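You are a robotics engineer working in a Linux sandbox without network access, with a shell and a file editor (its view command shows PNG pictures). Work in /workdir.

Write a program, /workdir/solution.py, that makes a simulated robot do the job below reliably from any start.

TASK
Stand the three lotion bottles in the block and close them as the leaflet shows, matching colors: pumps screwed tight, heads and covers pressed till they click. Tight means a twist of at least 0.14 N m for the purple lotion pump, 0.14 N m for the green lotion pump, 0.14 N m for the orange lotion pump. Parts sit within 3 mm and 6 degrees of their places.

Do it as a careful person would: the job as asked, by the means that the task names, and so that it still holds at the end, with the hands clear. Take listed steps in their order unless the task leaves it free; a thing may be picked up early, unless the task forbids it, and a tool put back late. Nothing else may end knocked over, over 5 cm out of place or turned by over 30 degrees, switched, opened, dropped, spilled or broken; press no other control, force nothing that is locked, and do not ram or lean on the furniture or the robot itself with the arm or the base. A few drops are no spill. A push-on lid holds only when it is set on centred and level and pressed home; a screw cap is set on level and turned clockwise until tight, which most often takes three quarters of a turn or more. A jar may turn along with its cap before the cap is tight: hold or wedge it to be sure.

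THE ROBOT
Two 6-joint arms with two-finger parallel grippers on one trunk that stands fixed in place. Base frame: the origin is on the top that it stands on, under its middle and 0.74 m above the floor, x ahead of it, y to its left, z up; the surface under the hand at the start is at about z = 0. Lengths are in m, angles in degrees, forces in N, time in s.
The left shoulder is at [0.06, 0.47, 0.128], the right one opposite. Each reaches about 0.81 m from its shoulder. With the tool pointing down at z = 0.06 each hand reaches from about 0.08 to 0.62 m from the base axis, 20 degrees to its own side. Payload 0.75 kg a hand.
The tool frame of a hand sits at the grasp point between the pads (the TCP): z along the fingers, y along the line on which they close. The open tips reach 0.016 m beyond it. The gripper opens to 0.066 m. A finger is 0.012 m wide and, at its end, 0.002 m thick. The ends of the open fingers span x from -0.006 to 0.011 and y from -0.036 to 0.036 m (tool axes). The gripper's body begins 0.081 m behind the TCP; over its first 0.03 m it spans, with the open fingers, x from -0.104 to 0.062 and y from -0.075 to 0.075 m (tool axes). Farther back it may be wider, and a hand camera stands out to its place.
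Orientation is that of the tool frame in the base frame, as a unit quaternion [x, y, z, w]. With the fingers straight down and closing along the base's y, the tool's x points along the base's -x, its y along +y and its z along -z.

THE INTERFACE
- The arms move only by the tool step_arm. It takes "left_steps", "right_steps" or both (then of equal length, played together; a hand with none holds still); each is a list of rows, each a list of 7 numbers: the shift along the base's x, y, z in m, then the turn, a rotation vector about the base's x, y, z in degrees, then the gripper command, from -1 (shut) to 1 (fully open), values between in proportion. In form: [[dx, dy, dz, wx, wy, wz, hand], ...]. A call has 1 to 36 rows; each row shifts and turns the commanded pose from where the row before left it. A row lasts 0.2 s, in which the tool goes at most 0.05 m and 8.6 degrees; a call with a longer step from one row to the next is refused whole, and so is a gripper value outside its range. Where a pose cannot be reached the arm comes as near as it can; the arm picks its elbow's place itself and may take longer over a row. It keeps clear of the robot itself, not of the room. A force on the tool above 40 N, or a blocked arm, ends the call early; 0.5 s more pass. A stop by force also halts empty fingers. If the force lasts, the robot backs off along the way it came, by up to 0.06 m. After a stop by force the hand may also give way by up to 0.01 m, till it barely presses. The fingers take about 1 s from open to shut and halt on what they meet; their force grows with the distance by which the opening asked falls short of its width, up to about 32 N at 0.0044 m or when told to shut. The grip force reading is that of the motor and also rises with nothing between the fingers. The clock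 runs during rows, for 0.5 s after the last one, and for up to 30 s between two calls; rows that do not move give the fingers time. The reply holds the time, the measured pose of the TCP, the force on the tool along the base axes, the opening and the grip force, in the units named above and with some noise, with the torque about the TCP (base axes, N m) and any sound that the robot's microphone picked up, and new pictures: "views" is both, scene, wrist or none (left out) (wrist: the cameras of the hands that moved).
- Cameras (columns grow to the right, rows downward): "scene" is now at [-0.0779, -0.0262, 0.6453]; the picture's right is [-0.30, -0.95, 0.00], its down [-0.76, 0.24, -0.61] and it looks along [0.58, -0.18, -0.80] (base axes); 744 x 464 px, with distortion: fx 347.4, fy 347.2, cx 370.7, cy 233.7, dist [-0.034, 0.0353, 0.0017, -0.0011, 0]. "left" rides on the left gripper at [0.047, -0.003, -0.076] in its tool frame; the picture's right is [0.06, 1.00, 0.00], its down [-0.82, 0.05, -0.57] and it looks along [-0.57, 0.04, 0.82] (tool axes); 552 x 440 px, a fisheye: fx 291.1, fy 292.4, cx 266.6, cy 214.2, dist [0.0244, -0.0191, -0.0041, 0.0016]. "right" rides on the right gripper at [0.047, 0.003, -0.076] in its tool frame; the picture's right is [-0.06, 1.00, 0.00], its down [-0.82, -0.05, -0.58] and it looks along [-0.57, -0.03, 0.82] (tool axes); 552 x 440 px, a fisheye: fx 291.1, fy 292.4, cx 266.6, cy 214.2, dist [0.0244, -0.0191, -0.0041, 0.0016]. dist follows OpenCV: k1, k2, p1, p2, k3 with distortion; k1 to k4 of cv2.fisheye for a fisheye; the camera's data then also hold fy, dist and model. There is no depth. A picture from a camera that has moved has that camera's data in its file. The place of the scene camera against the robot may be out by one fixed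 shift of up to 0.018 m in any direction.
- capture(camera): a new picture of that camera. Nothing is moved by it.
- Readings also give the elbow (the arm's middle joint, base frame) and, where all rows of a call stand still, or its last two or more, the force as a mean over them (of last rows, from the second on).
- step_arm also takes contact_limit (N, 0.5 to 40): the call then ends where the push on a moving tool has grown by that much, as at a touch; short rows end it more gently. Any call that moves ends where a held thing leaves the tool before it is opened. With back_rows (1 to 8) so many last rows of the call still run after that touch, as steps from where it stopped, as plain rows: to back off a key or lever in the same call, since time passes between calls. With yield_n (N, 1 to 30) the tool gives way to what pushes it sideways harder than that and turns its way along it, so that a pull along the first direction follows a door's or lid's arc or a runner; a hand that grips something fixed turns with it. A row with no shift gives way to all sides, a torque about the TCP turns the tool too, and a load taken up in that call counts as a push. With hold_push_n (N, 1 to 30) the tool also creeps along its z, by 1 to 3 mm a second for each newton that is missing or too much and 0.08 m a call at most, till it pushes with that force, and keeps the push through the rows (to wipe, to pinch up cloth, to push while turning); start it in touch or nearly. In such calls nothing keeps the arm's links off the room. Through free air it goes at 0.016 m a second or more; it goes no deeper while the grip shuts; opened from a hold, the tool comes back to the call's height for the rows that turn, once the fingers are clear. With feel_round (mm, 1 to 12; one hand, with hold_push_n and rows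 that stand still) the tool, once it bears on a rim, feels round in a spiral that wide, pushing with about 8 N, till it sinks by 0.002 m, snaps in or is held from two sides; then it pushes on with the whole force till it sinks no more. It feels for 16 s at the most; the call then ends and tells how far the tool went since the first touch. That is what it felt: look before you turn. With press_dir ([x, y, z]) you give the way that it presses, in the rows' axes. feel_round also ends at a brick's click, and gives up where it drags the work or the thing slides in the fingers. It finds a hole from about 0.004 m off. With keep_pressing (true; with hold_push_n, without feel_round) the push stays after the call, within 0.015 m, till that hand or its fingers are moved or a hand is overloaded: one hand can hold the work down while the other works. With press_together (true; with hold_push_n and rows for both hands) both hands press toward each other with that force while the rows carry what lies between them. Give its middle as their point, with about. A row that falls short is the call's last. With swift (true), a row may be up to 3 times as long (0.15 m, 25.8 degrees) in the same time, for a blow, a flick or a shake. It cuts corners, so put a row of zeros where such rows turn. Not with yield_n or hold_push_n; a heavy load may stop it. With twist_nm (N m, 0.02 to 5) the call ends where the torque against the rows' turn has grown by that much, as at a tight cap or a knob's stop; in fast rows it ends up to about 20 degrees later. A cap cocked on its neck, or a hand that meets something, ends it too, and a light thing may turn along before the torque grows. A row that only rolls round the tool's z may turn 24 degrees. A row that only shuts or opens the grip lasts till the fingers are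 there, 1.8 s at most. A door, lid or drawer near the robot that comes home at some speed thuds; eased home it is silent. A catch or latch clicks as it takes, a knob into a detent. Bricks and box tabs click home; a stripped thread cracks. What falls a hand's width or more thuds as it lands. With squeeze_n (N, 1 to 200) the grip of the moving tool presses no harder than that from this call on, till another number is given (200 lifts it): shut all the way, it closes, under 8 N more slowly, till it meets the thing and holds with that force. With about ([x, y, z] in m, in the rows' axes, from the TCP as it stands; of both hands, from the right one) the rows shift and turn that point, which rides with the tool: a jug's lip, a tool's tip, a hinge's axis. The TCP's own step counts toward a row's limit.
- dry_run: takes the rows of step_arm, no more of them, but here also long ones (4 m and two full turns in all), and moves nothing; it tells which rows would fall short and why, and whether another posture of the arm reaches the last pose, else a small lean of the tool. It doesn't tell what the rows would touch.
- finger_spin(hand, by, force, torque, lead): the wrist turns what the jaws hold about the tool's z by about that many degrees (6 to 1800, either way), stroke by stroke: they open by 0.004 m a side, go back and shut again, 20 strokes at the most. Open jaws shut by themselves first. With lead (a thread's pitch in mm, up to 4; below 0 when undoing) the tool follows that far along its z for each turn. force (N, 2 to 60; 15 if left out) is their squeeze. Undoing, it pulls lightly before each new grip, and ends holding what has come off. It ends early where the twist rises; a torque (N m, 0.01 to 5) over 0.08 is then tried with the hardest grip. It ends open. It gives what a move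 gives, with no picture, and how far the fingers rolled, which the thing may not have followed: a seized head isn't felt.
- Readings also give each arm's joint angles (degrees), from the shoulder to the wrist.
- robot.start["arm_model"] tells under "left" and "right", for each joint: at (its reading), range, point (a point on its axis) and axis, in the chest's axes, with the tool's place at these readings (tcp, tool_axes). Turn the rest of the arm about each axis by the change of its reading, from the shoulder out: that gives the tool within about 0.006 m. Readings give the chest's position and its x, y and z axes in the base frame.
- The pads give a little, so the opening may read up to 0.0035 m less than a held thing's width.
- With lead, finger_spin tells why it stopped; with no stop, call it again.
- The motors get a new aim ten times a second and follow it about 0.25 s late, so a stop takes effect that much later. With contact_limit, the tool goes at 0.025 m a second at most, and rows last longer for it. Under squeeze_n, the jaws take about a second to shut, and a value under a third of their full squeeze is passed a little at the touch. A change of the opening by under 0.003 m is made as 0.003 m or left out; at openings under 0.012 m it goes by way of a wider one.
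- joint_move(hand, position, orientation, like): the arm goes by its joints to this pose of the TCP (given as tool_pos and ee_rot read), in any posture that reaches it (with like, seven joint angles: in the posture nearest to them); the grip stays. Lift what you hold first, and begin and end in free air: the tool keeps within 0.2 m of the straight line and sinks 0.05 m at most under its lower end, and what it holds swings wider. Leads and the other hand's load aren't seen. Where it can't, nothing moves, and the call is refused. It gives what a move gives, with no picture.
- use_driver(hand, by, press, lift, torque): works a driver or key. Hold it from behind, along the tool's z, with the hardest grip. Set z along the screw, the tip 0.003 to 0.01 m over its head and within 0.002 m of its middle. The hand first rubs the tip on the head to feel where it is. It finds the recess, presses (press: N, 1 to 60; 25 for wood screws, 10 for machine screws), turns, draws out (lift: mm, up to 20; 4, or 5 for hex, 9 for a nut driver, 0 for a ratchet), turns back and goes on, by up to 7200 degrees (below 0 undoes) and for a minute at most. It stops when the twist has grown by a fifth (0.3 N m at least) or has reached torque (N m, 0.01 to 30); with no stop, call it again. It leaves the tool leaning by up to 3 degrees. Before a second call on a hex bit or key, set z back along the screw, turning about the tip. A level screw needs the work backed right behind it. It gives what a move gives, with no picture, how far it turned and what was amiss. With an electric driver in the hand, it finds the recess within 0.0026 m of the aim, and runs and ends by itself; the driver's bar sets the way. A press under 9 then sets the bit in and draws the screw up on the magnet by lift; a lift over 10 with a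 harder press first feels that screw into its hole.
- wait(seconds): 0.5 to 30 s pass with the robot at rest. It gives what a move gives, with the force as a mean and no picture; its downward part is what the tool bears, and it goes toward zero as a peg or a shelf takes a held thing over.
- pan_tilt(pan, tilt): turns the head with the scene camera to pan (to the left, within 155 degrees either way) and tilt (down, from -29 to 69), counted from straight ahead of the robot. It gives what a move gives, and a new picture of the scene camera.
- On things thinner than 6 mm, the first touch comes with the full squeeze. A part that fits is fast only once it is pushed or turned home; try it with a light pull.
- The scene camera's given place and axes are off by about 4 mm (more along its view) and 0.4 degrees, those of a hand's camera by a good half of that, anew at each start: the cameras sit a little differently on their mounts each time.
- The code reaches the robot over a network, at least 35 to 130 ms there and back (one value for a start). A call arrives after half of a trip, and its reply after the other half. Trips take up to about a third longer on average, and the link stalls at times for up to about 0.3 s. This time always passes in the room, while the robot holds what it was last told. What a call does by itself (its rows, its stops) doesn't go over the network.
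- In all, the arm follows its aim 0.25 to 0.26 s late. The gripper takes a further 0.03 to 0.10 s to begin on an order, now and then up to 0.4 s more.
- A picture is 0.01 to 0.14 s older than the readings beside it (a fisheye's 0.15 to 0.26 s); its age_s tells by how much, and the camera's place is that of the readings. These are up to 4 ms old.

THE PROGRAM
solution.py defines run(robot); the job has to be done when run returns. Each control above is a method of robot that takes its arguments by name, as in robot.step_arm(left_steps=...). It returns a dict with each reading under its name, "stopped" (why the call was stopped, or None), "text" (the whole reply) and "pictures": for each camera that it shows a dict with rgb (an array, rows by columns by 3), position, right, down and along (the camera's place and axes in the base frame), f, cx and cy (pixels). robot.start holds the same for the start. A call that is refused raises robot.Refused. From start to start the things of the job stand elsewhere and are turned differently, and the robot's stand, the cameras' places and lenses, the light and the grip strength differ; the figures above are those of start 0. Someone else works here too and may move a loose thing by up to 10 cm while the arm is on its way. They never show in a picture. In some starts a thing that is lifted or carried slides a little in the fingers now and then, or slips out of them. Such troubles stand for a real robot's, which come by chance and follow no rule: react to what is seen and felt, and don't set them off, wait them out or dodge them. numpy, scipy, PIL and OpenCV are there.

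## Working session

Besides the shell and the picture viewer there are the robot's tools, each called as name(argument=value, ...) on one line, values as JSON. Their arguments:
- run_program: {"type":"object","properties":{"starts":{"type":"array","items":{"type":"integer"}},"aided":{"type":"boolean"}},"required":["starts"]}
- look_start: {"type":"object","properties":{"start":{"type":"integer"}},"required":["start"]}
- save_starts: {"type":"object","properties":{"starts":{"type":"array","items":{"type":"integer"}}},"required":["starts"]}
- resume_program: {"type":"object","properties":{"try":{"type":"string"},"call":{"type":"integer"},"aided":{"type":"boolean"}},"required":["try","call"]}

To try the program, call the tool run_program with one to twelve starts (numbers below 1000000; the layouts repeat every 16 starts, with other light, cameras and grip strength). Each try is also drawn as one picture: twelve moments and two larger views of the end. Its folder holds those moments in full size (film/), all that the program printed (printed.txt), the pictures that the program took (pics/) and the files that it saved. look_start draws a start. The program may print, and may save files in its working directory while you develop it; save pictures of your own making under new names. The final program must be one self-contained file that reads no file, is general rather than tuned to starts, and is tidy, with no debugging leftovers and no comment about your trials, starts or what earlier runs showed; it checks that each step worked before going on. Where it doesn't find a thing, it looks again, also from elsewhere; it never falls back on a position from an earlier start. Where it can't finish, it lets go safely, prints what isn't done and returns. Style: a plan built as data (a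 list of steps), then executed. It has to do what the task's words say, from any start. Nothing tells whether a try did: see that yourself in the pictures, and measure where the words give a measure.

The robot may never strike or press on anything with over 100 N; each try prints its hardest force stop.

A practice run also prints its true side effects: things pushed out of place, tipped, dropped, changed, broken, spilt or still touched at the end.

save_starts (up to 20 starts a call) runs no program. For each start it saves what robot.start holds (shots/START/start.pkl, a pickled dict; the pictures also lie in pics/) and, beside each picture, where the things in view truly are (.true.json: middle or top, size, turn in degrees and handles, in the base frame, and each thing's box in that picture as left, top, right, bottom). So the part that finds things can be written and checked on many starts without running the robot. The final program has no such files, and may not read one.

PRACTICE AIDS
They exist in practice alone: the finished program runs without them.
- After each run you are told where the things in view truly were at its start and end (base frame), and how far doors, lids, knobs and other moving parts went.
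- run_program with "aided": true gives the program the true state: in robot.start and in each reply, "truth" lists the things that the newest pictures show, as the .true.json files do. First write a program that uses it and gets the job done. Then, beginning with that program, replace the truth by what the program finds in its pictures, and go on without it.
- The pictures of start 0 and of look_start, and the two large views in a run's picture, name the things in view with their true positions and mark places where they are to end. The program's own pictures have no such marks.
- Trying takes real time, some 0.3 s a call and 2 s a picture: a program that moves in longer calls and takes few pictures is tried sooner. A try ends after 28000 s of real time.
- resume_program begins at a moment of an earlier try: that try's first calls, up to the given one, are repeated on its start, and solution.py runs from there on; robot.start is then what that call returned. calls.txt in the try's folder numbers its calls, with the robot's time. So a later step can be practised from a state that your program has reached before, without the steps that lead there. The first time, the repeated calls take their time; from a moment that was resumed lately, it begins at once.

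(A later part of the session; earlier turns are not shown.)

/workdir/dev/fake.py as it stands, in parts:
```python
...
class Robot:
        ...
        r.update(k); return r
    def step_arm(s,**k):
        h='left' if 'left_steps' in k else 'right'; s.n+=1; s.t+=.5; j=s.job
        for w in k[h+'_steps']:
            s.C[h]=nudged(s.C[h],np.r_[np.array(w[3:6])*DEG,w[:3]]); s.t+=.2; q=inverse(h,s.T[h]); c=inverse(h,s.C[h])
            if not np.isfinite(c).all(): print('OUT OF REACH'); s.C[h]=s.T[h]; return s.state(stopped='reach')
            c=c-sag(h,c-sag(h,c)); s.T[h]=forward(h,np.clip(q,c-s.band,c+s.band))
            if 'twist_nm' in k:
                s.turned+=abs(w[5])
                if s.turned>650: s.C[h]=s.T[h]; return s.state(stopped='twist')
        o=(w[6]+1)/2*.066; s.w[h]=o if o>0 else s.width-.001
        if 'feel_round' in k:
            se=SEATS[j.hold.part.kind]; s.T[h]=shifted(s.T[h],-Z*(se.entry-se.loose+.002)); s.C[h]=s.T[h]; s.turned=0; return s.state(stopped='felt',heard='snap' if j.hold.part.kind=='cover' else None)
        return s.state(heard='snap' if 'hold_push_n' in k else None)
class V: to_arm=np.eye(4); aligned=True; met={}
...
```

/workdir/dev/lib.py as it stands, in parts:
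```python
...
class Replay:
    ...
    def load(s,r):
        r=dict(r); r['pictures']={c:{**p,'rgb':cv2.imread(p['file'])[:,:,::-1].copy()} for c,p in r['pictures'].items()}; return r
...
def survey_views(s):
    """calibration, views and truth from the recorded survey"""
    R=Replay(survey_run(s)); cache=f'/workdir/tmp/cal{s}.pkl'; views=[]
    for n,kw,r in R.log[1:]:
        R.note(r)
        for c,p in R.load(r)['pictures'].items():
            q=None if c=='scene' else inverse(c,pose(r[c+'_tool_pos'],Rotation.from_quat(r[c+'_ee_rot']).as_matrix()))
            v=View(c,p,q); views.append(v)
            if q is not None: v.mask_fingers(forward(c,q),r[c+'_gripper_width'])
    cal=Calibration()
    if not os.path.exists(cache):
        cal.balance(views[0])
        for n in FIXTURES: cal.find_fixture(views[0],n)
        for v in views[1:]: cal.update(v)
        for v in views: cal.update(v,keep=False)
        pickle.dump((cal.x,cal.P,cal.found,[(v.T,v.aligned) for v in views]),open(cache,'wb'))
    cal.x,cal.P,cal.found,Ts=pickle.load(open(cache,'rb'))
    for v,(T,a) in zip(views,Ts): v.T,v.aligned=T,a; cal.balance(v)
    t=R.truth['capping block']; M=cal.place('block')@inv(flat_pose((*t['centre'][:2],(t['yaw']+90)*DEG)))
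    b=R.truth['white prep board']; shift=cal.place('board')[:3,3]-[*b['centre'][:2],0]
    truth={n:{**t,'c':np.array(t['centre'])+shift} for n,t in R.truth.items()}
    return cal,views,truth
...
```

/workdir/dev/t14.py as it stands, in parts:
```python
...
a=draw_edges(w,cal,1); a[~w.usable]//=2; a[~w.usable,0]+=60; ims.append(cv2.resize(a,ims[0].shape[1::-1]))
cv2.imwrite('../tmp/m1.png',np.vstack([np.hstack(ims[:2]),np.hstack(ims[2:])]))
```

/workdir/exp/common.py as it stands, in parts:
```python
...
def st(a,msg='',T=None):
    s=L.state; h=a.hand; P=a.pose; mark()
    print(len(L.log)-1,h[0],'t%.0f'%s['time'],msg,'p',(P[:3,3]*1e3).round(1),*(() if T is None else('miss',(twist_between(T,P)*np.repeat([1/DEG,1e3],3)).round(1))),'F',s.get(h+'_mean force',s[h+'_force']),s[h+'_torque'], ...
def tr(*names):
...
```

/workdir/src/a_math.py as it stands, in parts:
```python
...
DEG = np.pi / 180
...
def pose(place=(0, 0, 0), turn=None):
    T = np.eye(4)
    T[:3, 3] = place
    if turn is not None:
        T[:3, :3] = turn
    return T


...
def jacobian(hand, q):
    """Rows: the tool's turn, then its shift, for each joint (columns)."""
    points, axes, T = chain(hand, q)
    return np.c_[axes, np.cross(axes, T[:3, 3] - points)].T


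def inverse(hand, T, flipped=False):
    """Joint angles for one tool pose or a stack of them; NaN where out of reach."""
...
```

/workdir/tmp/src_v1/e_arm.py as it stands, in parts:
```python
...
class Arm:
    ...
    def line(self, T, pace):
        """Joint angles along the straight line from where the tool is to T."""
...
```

```bash
cd /workdir/dev && cat > t28.py <<'EOF'
from lib import *
log=pickle.load(open('/workdir/runs/020_start13/log.pkl','rb'))
rows=[]
def Q(r,h): return inverse(h,pose(r[h+'_tool_pos'],Rotation.from_quat(r[h+'_ee_rot']).as_matrix()))
for i in range(1,len(log)):
    n,kw,r=log[i]
    if n!='step_arm' or 'refused' in r or r['stopped'] or 'hold_push_n' in kw: continue
    h='left' if 'left_steps' in kw else 'right'; p=log[i-1][2]
    if h+'_tool_pos' not in p: continue
    q,q0=Q(r,h),Q(p,h); J=jacobian(h,q); F=r.get(h+'_mean force',r[h+'_force']); tau=J.T@np.r_[r[h+'_torque'],F]
    rows.append((i,h=='left',*(q-q0)/DEG,*tau,*q/DEG,len(kw[h+'_steps']),r[h+'_gripper_width']))
A=np.array(rows); print(log[60][2]['text']); print([k for k in log[60][2] if 'mean' in k])
img=np.full((600,1500,3),255,np.uint8)
for j in range(6):
    x0=(j%3)*500+250; y0=(j//3)*300+150; k=130/np.percentile(np.abs(A[:,8+j]),97); cv2.line(img,(x0-240,y0),(x0+240,y0),(0,0,0)); cv2.line(img,(x0,y0-140),(x0,y0+140),(0,0,0)); cv2.putText(img,'q%d full %.2f'%(j,130/k),(x0-240,y0-130),0,.5,(0,0,0))
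    for a in A:
        if a[20]<14: cv2.circle(img,(int(x0+np.clip(np.arcsinh(a[2+j]*5)*45,-240,240)),int(y0-np.clip(a[8+j]*k,-148,148))),2,(255,0,0) if a[1] else (0,0,255),-1)
cv2.imwrite('../tmp/m1.png',img)
for a in A[(A[:,0]>=100)&(A[:,0]<=107)|(A[:,0]>=71)&(A[:,0]<=76)]: print(int(a[0]),a[2:8],a[8:14])
EOF
python3 t28.py
```

```text
time: 181.2
left_tool_pos: [0.3248, 0.167, 0.1001]
left_ee_rot: [0.697, 0.717, -0.018, -0.02]
left_force: [-0.3, -0.1, 0.2]
left_mean force: [0.34, -0.77, 0.22]
left_torque: [0.05, 0.0, -0.03]
left_gripper_width: 0.0406
left_gripper_force: 19.2
left_joint angles: [47.8, 13.7, 0.0, 96.9, 2.2, 71.6, -41.4]
left_elbow: [0.1469, 0.3741, 0.4049]
right_tool_pos: [0.3007, -0.4225, 0.2533]
right_ee_rot: [-0.018, 0.999, -0.033, 0.028]
right_force: [0.4, 0.5, -0.4]
right_mean force: [1.05, 0.26, 0.53]
right_torque: [0.01, 0.0, -0.02]
right_gripper_width: 0.0661
right_gripper_force: 0.0
right_joint angles: [14.8, -22.9, 0.0, 108.2, -4.5, 92.5, 12.4]
right_elbow: [0.0001, -0.486, 0.4279]
left joints allow a turn about the tool's z of: [130.0, -210.0]
chest position: [-0.0001, 0.0, 0.128]
chest axes: [[1.0, 0.0, 0.0], [0.0, 1.0, 0.0], [0.0, 0.0, 1.0]]
head pan, tilt: [4.0, 54.1]
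['left_mean force', 'right_mean force']
71 [ 0.46  2.15  2.57 -0.26 -4.07  1.37] [-0.04 -0.51 -0.55 -0.08  0.08 -0.02]
72 [ 0.19  3.34  2.99  0.13 -6.22  0.07] [ 0.03 -0.53 -0.62 -0.05  0.02 -0.04]
73 [-0.23 -0.07  0.89  0.02 -1.27 -0.02] [ 0.15 -0.58 -0.8   0.03 -0.12 -0.01]
74 [-0.13  0.04  0.19  0.27 -0.35  0.04] [ 0.09 -1.36 -0.9   0.28  0.12  0.01]
75 [-0.01 -2.12 -3.02 -0.15  6.86 -0.02] [-0.04  1.25  0.99 -0.02 -0.13 -0.03]
76 [ 0.01  0.06 -0.3  -0.01  0.47 -0.03] [-0.01  1.16  0.9  -0.06 -0.16 -0.01]
100 [-0.04 -0.   -0.02  0.07 -0.07 -0.06] [ 0.2   0.95  2.03  0.08  1.21 -0.01]
101 [-0.54  0.48 -0.37  0.61  0.8  -0.64] [0.18 1.13 2.07 0.   1.   0.  ]
102 [ 0.12 -0.09  0.47 -0.09 -1.02 -0.13] [-0.13  0.15 -1.08  0.01 -0.87  0.02]
103 [ 0.07 -0.09  0.77 -0.06 -0.6   0.05] [-0.05 -0.12 -0.45  0.02 -0.22  0.01]
104 [-0.06  1.79  0.26  0.15 -0.67 -0.06] [-0.11 -0.93 -1.37  0.03 -0.6   0.06]
106 [ 0.04 -0.04  0.4   0.05 -0.03 -0.1 ] [-0.23 -0.86 -1.64 -0.12 -0.83 -0.03]
107 [ 0.05 -2.87 -9.67  0.   11.78  0.07] [-0.05  1.13  0.65 -0.06 -0.14 -0.01]
```

View /workdir/tmp/m1.png

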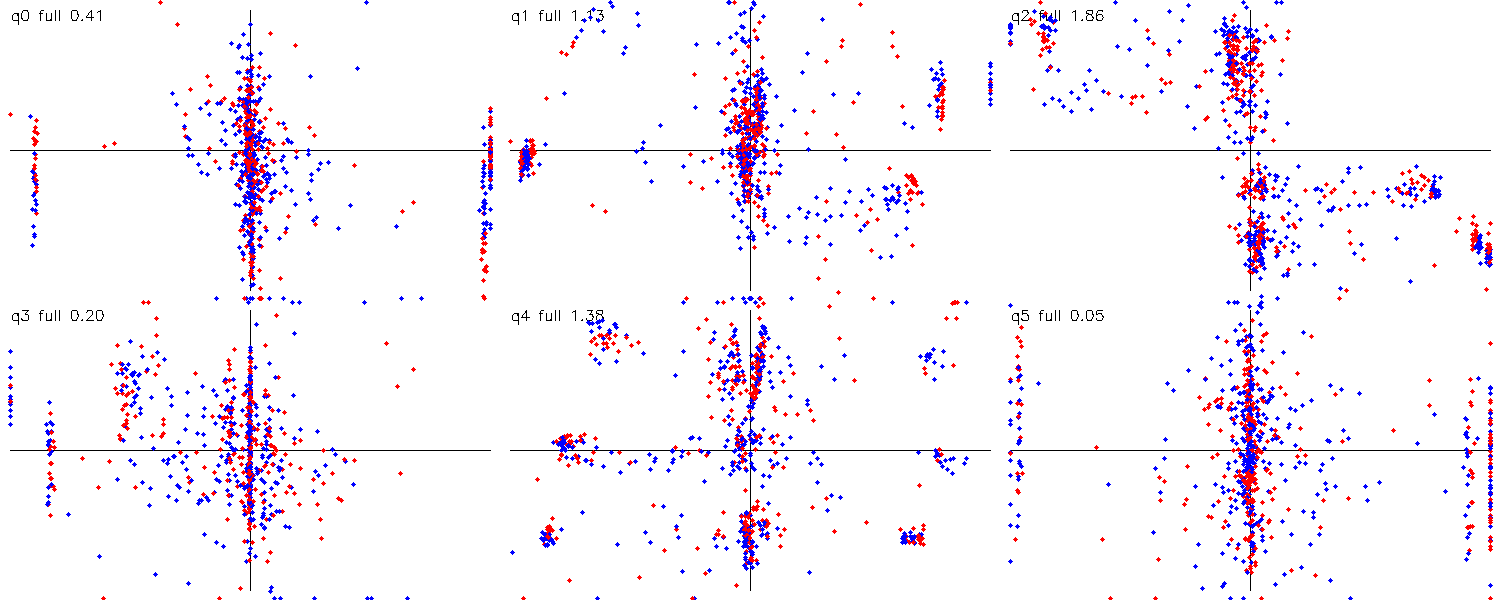

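```bash
cd /workdir && ls && wc -l src/*.py dev/*.py
```

```text
__pycache__
build.sh
dev
exp
mkexp.sh
pics
runs
shots
solution.py
src
start0
tmp
   140 src/a_math.py
   175 src/b_camera.py
   315 src/c_fixtures.py
   293 src/d_parts.py
   130 src/e_arm.py
   368 src/f_plan.py
   478 src/g_steps.py
    34 dev/base0.py
    46 dev/base1.py
    49 dev/fake.py
    24 dev/geo.py
    31 dev/kin0.py
    58 dev/lib.py
    21 dev/maps.py
     7 dev/mksnap.py
    16 dev/mont.py
    35 dev/notes.py
    23 dev/srv.py
    19 dev/t1.py
    29 dev/t10.py
    23 dev/t11.py
    32 dev/t12.py
    22 dev/t13.py
    16 dev/t14.py
    14 dev/t15.py
    12 dev/t16.py
    19 dev/t17.py
     7 dev/t18.py
    16 dev/t19.py
    38 dev/t2.py
     9 dev/t20.py
    23 dev/t21.py
    13 dev/t22.py
    13 dev/t23.py
    26 dev/t24.py
    37 dev/t25.py
     8 dev/t26.py
    20 dev/t27.py
    19 dev/t28.py
    15 dev/t3.py
    10 dev/t4.py
     6 dev/t5.py
    32 dev/t6.py
    56 dev/t7.py
    35 dev/t8.py
    23 dev/t9.py
    28 dev/tail.py
   132 dev/vis0.py
    15 dev/zoom.py
  3010 total
```

```bash
cd /workdir && cat src/a_math.py src/b_camera.py src/e_arm.py
```

```text
"""Stands three lotion bottles in their block and closes them with pump, head and cover."""
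import contextlib
import functools
import itertools
from dataclasses import dataclass

import cv2
import numpy as np
from scipy import ndimage
from scipy.spatial.transform import Rotation

# ---------------------------------------------------------------- poses (4 x 4 matrices; m, rad)

DEG = np.pi / 180
X, Y, Z = np.eye(3)


def rot(vector):
    return cv2.Rodrigues(np.asarray(vector, float))[0]


def rotvec(matrix):
    return Rotation.from_matrix(matrix).as_rotvec()


def pose(place=(0, 0, 0), turn=None):
    T = np.eye(4)
    T[:3, 3] = place
    if turn is not None:
        T[:3, :3] = turn
    return T


def inv(T):
    return pose(-T[:3, 3] @ T[:3, :3], T[:3, :3].T)


def carry(T, points):
    return np.asarray(points, float) @ T[:3, :3].T + T[:3, 3]


def carry_each(T, point):
    return T[..., :3, :3] @ point + T[..., :3, 3]


def shifted(T, by):
    return pose(T[:3, 3] + by, T[:3, :3])


def nudged(T, twist):
    """T turned about its own origin by twist[:3] and shifted by twist[3:], in outer axes."""
    return pose(T[:3, 3] + twist[3:], rot(twist[:3]) @ T[:3, :3])


def twist_between(A, B):
    return np.r_[rotvec(B[:3, :3] @ A[:3, :3].T), B[:3, 3] - A[:3, 3]]


def norm(v):
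    return np.sqrt(np.einsum("...i,...i", v, v))


def unit(v):
    return v / (norm(v)[..., None] + 1e-12)


def wrap(angle):
    return (angle + np.pi) % (2 * np.pi) - np.pi


def turn_onto(a, b):
    """The shortest rotation that takes direction a to direction b."""
    axis = np.cross(a, b)
    if norm(axis) < 1e-9:
        axis = np.cross(a, X if abs(a[0]) < 0.9 else Y) * 1e-9
    return rot(unit(axis * 1e6) * np.arctan2(norm(axis), a @ b))


def downward(yaw, lean=0.0):
    """Tool axes with the fingers down, leaning by `lean` toward the heading `yaw`."""
    return rot(Z * yaw) @ rot(Y * (np.pi - lean))


# ---------------------------------------------------------------- arm kinematics

HANDS = ("left", "right")
SIDE = {"left": -1.0, "right": 1.0}
SHOULDER = {h: np.array([0.06, -0.47 * s, 0.1279]) for h, s in SIDE.items()}
UPPER_ARM, FOREARM, HAND_LENGTH = np.hypot(0.3, 0.06), 0.3, 0.1997
CRANK = np.arctan2(0.06, 0.3)


def chain(hand, q):
    """Shoulder, elbow and wrist, the six joint axes and the tool pose at joint angles q."""
    s = SIDE[hand]
    waist = rot(Z * s * q[0])
    forearm = waist @ rot(Y * (q[1] + q[2]))
    rolled = forearm @ rot(Z * s * q[3])
    tool = rolled @ rot(Y * q[4]) @ rot(Z * s * q[5])
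    elbow = SHOULDER[hand] + UPPER_ARM * waist @ [np.sin(q[1] + CRANK), 0, np.cos(q[1] + CRANK)]
    wrist = elbow + FOREARM * forearm[:, 2]
    points = np.array([SHOULDER[hand], SHOULDER[hand], elbow, wrist, wrist, wrist])
    axes = np.array([s * Z, waist[:, 1], waist[:, 1], s * forearm[:, 2], rolled[:, 1], s * tool[:, 2]])
    return points, axes, pose(wrist + HAND_LENGTH * tool[:, 2], tool)


def forward(hand, q):
    return chain(hand, q)[2]


def jacobian(hand, q):
    """Rows: the tool's turn, then its shift, for each joint (columns)."""
    points, axes, T = chain(hand, q)
    return np.c_[axes, np.cross(axes, T[:3, 3] - points)].T


def inverse(hand, T, flipped=False):
    """Joint angles for one tool pose or a stack of them; NaN where out of reach."""
    s = SIDE[hand]
    R = T[..., :3, :3]
    w = T[..., :3, 3] - HAND_LENGTH * R[..., 2] - SHOULDER[hand]
    d = np.where(norm(w) < UPPER_ARM + FOREARM - 1e-4, np.maximum(norm(w), 0.01), np.nan)
    heading = np.arctan2(w[..., 1], w[..., 0])
    slope = np.arctan2(norm(w[..., :2]), w[..., 2])
    upper = slope - np.arccos((UPPER_ARM ** 2 + d * d - FOREARM ** 2) / (2 * UPPER_ARM * d)) - CRANK
    fore = slope + np.arccos((FOREARM ** 2 + d * d - UPPER_ARM ** 2) / (2 * FOREARM * d))
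    ch, sh, cf, sf = np.cos(heading), np.sin(heading), np.cos(fore), np.sin(fore)
    back = np.stack([ch * cf, sh * cf, -sf, -sh, ch, 0 * ch, ch * sf, sh * sf, cf], -1)
    M = back.reshape(R.shape) @ R
    k = -1.0 if flipped else 1.0
    return np.stack([s * heading, upper, fore - upper,
                     s * np.arctan2(k * M[..., 1, 2], k * M[..., 0, 2]),
                     k * np.arccos(np.clip(M[..., 2, 2], -1, 1)),
                     s * np.arctan2(k * M[..., 2, 1], -k * M[..., 2, 0])], -1)


def inverse_near(hand, T, like):
    both = [inverse(hand, T, flipped) for flipped in (False, True)]
    return min(both, key=lambda q: np.abs(q - like).sum())


# ---------------------------------------------------------------- solids

@dataclass
class Solid:
    """A box, or a cylinder along its z, given by its pose and half sizes."""
    T: np.ndarray
    half: np.ndarray
    round: bool = False

    def placed(self, T):
        return Solid(T @ self.T, self.half, self.round)

    def distance(self, points):
        p = np.abs((points - self.T[:3, 3]) @ self.T[:3, :3])
        if self.round:
            d = [norm(p[..., :2]) - self.half[0], p[..., 2] - self.half[2]]
        else:
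            d = [p[..., i] - self.half[i] for i in range(3)]
        return np.sqrt(sum(np.maximum(x, 0) ** 2 for x in d)) + np.minimum(functools.reduce(np.maximum, d), 0)

    def hides(self, eye, points):
        """Which sight lines from the eye to the points pass through the solid."""
        a = (eye - self.T[:3, 3]) @ self.T[:3, :3]
        d = (points - eye) @ self.T[:3, :3] + 1e-12
        half = self.half - 0.0004
        near, far = (-half * np.sign(d) - a) / d, (half * np.sign(d) - a) / d
        if self.round:
            square = (d[:, :2] ** 2).sum(1)
            middle = -d[:, :2] @ a[:2] / square
            reach = middle ** 2 - (a[:2] @ a[:2] - half[0] ** 2) / square
            reach = np.sign(reach) * np.sqrt(np.abs(reach))
            near[:, :2], far[:, :2] = (middle - reach)[:, None], (middle + reach)[:, None]
        near, far = near.max(1), far.min(1)
        return (near < far) & (far > 0) & (near < 1)


def box(middle, half):
    return Solid(pose(middle), np.array(half, float))


def cylinder(radius, low, high):
    return Solid(pose((0, 0, (low + high) / 2)), np.array([radius, radius, (high - low) / 2]), True)


def in_the_way(solids, eye, middle, radius):
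    """The solids that may hide something within the radius of a point."""
    line = np.linspace(middle, eye, int(norm(eye - middle) / 0.01) + 2)
    return [s for s in solids if s.distance(line).min() < radius + 0.005]


# ---------------------------------------------------------------- pictures

COLOURS = ("purple", "green", "orange")
HUES = {"purple": (264, 16, (0.10, 0.22, 0.30, 0.38)), "green": (138, 20, (0.10, 0.18, 0.24, 0.33)),
        "orange": (27, 8, (0.12, 0.25, 0.48, 0.60))}
FINGER_SECTIONS = ((0.016, -0.002, 0.008, 0.0, 0.003), (0.0, -0.006, 0.011, 0.001, 0.010),
                   (-0.025, -0.016, 0.018, 0.003, 0.021), (-0.040, -0.022, 0.022, 0.004, 0.026),
                   (-0.048, -0.026, 0.029, 0.005, 0.028), (-0.058, -0.027, 0.026, 0.005, 0.029),
                   (-0.075, -0.026, 0.022, 0.005, 0.040))


def sample(image, uv):
    """Bilinear lookup at an array of pixel positions."""
    flat = uv.reshape(-1, 2).astype(np.float32)
    padded = np.vstack([flat, np.zeros((256 - len(flat) % 256, 2), np.float32)]).reshape(-1, 256, 2)
    values = cv2.remap(image, padded, None, cv2.INTER_LINEAR, borderMode=cv2.BORDER_REPLICATE)
    return values.reshape((-1,) + image.shape[2:])[:len(flat)].reshape(uv.shape[:-1] + image.shape[2:])


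def ramp(value, low, high):
    return np.clip((value - low) / (high - low), 0, 1)


class View:
    """A picture with its lens and the camera's pose T."""

    def __init__(self, camera, picture, q=None):
        self.camera, self.q = camera, q
        self.fisheye, self.dist = picture["model"] == "fisheye", picture["dist"]
        self.focal = np.array([picture["f"], picture["fy"]])
        self.centre = np.array([picture["cx"], picture["cy"]])
        u, _, vt = np.linalg.svd(np.array([picture["right"], picture["down"], picture["along"]], float).T)
        self.T = self.read = pose(picture["position"], u @ vt)
        self.image = cv2.GaussianBlur(picture["rgb"].astype(np.float32), (0, 0), 0.7)
        self.usable = np.zeros(self.image.shape[:2], bool)
        self.usable[4:-4, 4:-4] = True
        if self.fisheye:
            rows, columns = np.indices(self.usable.shape)
            self.usable &= np.hypot(columns - self.centre[0], rows - self.centre[1]) < 1.04 * self.focal[0]
        self.framed, self.screens = self.usable.copy(), []

    @property
    def eye(self):
        return self.T[:3, 3]

    def lens(self, p):
        """Pixels of points given in the camera's axes."""
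        d = self.dist
        if self.fisheye:
            r = np.hypot(p[..., 0], p[..., 1]) + 1e-12
            angle = np.arctan2(r, p[..., 2])
            a2 = np.minimum(angle * angle, 2.0)
            xy = p[..., :2] * (angle * (1 + a2 * (d[0] + a2 * (d[1] + a2 * (d[2] + a2 * d[3])))) / r)[..., None]
        else:
            xy = np.clip(p[..., :2] / np.maximum(p[..., 2:], 1e-6), -3, 3)
            r2 = (xy * xy).sum(-1, keepdims=True)
            skew = np.array([d[3], d[2]])
            xy = xy * (1 + r2 * (d[0] + r2 * (d[1] + r2 * d[4])) + 2 * (xy @ skew)[..., None]) + r2 * skew
        return xy * self.focal + self.centre

    def project(self, points):
        return self.lens((points - self.eye) @ self.T[:3, :3])

    def pixels_per_metre(self, point):
        return self.focal[0] / norm(point - self.eye)

    def at(self, image, uv):
        rows, columns = image.shape[:2]
        return image[np.clip(uv[..., 1] + 0.5, 0, rows - 1).astype(int),
                     np.clip(uv[..., 0] + 0.5, 0, columns - 1).astype(int)]

    def sees(self, points, solids=()):
        seen = self.at(self.usable, self.project(points))
        for solid in (*self.screens, *solids):
            seen[seen] = ~solid.hides(self.eye, points[seen])
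        return seen

    def gradient(self, points, normals):
        """How far each point's image moves along its image normal per metre of shift."""
        moved = self.project(points[:, None] + 1e-5 * np.eye(3)) - self.project(points)[:, None]
        return (moved * normals[:, None]).sum(2) / 1e-5

    def mask_fingers(self, tool, width):
        mask = np.zeros(self.usable.shape, np.uint8)
        for side in (-1, 1):
            rings = np.array([[[x, side * (width / 2 + y), z] for x in np.linspace(x0, x1, 5) for y in (y0, y1)]
                              for z, x0, x1, y0, y1 in FINGER_SECTIONS])
            uv = self.project(carry(tool, rings)).astype(np.int32)
            for pair in zip(uv, uv[1:]):
                cv2.fillConvexPoly(mask, cv2.convexHull(np.vstack(pair)), 1)
        gap = cv2.distanceTransform(1 - mask, cv2.DIST_L2, 3)
        dark = cv2.dilate(((self.image.max(2) < 60) & (gap < 22)).astype(np.uint8), np.ones((5, 5)))
        self.usable = self.framed & (gap > 5) & (dark == 0)

    def find_colours(self, white):
        """Per pixel and colour: how surely it belongs to a thing of that colour, 0 to 255."""
        self.white = white.astype(np.float32)
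        hue, saturation, value = cv2.split(cv2.cvtColor(self.image / self.white, cv2.COLOR_RGB2HSV))
        saturation = saturation * value / (value + 3)
        self.tint = {}
        for colour, (middle, span, levels) in HUES.items():
            fit = ramp(np.abs(hue - middle), span + 12, span) * np.interp(saturation, levels, (0, 0.3, 0.3, 1))
            self.tint[colour] = (255 * fit).astype(np.uint8)

    def tint_at(self, colour, uv):
        return sample(self.tint[colour], uv) / 255.0


def edge_offsets(view, uv, normals, reach, weigh):
    """The strongest edge on each search line: its offset in pixels and its strength."""
    steps = np.arange(-reach - 1, reach + 1.01, 0.5)
    line = uv[:, None] + steps[:, None] * normals[:, None]
    along = 1.2 * normals[:, None, ::-1] * [1, -1]
    profile = (sample(view.image, line - along) + sample(view.image, line) + sample(view.image, line + along)) / 3
    change, steps, line = profile[:, 2:] - profile[:, :-2], steps[1:-1], line[:, 1:-1]
    size = norm(change) / np.sqrt(3)
    score = np.zeros_like(size)
    score[:, 1:-1] = (size[:, 1:-1] >= size[:, :-2]) & (size[:, 1:-1] > size[:, 2:])
    score *= weigh(line, change, size) * np.exp(-0.5 * (steps / (0.8 * reach)) ** 2)
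    rows, best = np.arange(len(uv)), np.clip(score.argmax(1), 1, len(steps) - 2)
    a, b, c = (size[rows, best + k] for k in (-1, 0, 1))
    offsets = steps[best] + 0.5 * np.clip(0.5 * (a - c) / (a - 2 * b + c - 1e-9), -0.5, 0.5)
    return offsets, score[rows, best] * np.exp(0.5 * (steps[best] / (0.8 * reach)) ** 2)



# ---------------------------------------------------------------- driving an arm

FULL_OPENING = 0.066
FRICTION = DEG * np.array([0.12, 0.95, 0.37, 0.05, 0.27, 0.05])


class Trouble(Exception):
    """A step did not go as planned; the robot looks again and plans anew."""


class Link:
    """Calls the robot and keeps its newest readings."""

    def __init__(self, robot):
        self.robot, self.state, self.snaps = robot, dict(robot.start), 0

    def call(self, name, **arguments):
        try:
            reply = getattr(self.robot, name)(**arguments)
        except self.robot.Refused as refusal:
            raise Trouble(f"{name} was refused: {refusal}") from None
        self.state.update(reply)
        self.snaps += "snap" in str(reply.get("heard"))
        return reply


def sag(hand, q):
    """By how much each soft joint's command has to lead it to bear the arm's weight."""
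    _, axes, T = chain(hand, q)
    upper, fore = np.sin(q[1] + CRANK), np.sin(q[1] + q[2])
    wrist = axes @ np.cross(Z, T[:3, 2]) * [0, 0, 0, -0.7, -0.5, 0]
    return DEG * (wrist + [0, -0.24 - 1.55 * upper - 0.24 * fore, -0.2 + 0.1 * upper - 0.2 * fore, 0, 0, 0])


class Arm:
    """One arm, moved in true (calibrated) coordinates. Its commands lead the joints by sag and friction."""

    def __init__(self, link, hand, calibration):
        self.link, self.hand, self.calibration = link, hand, calibration
        self.opening, self.lead = FULL_OPENING, np.zeros(6)

    def reading(self, name):
        return np.array(self.link.state[f"{self.hand}_{name}"], float)

    @property
    def q(self):
        coarse = self.reading("joint angles")[[0, 1, 3, 4, 5, 6]] * DEG
        T = pose(self.reading("tool_pos"), Rotation.from_quat(self.reading("ee_rot")).as_matrix())
        fine = inverse_near(self.hand, T, coarse)
        return fine if np.abs(fine - coarse).max() < 2 * DEG else coarse

    @property
    def pose(self):
        return self.calibration.tool(self.hand, self.q)

    @property
    def width(self):
        return float(self.reading("gripper_width"))

    def joints(self, T):
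        return self.calibration.joints(self.hand, T)

    def send(self, targets=(), still=2, may_stop=False, **options):
        """Plays pairs of joint angles and friction leads as rows. Returns the last reply."""
        grip = float(np.clip(2 * self.opening / FULL_OPENING - 1, -1, 1))
        commands = [forward(self.hand, q + sag(self.hand, q) + lead) for q, lead in [(self.q, self.lead), *targets]]
        rows = []
        for step in map(twist_between, commands, commands[1:]):
            n = int(max(norm(step[3:]) / 0.049, norm(step[:3]) / (8.4 * DEG))) + 1
            rows += [[*step[3:] / n, *step[:3] / n / DEG, grip]] * n
        rows += [[0, 0, 0, 0, 0, 0, grip]] * still
        for batch in np.array_split(rows, (len(rows) + 35) // 36):
            reply = self.link.call("step_arm", **{f"{self.hand}_steps": batch.tolist()}, **options)
            if reply["stopped"]:
                self.lead = np.clip(-sag(self.hand, self.q), -FRICTION, FRICTION)
                if not may_stop:
                    raise Trouble(f"the {self.hand} arm was stopped: {reply['stopped']}")
                return reply
        self.lead = targets[-1][1] if targets else self.lead
        return reply

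    def follow(self, path, **options):
        """Runs through a list of joint angles."""
        targets, lead = [], self.lead
        for q, step in zip(path, np.diff(path, axis=0, prepend=[self.q])):
            lead = np.where(np.abs(step) > 0.02 * DEG, np.sign(step) * FRICTION, lead)
            targets.append((q, lead))
        return self.send(targets, **options)

    def trace(self, poses, **options):
        """Runs through a stack of tool poses."""
        path = self.joints(np.array(poses))
        if not np.isfinite(path).all() or np.abs(np.diff(path, axis=0, prepend=[self.q])).max() > 45 * DEG:
            raise Trouble("a pose is out of reach")
        return self.follow(path, **options)

    def move(self, T, pace=0.008, **options):
        """Goes straight to T, by `pace` in each row."""
        start = self.pose
        step = twist_between(start, T)
        n = int(max(norm(step[3:]), norm(step[:3]) / 8) / pace) + 1
        return self.trace([nudged(start, step * k / n) for k in range(1, n + 1)], **options)

    def settle(self, T, across=0.0008, along=0.0015, rounds=4):
        """Corrects the command, joint by joint, until the tool rests at T."""
        goal = self.joints(T)
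        for _ in range(rounds if np.isfinite(goal).all() else 0):
            q, miss = self.q, twist_between(self.pose, T)
            if norm(miss[3:5]) < across and abs(miss[5]) < along and norm(miss[:3]) < 1.2 * DEG:
                break
            error = goal - q
            effect = jacobian(self.hand, q) * error
            share = np.max([norm(effect[3:5].T) / across, np.abs(effect[5]) / along, np.abs(error) / DEG], 0)
            way = np.where(share > 0.4, np.sign(error), 0)
            step = 0.9 * np.abs(way) * error
            self.send([(q + step, self.lead + 0.85 * np.abs(way) * (way * FRICTION - self.lead))])
            moved = np.abs(self.q - q) > 0.06 * DEG
            self.lead = np.where(moved, np.sign(self.q - q) * FRICTION, np.clip(self.lead + step, -FRICTION, FRICTION))
        if norm(twist_between(self.pose, T)[3:]) > 0.005:
            raise Trouble("the hand could not be brought into place")

    def set_jaws(self, opening, **options):
        self.opening = opening
        return self.send(still=3, **options)

    def push(self, force, rows=10, **options):
        """Creeps straight down until it presses with the force."""
        return self.send(still=rows, may_stop=True, hold_push_n=force, press_dir=[0, 0, -1], **options)
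```

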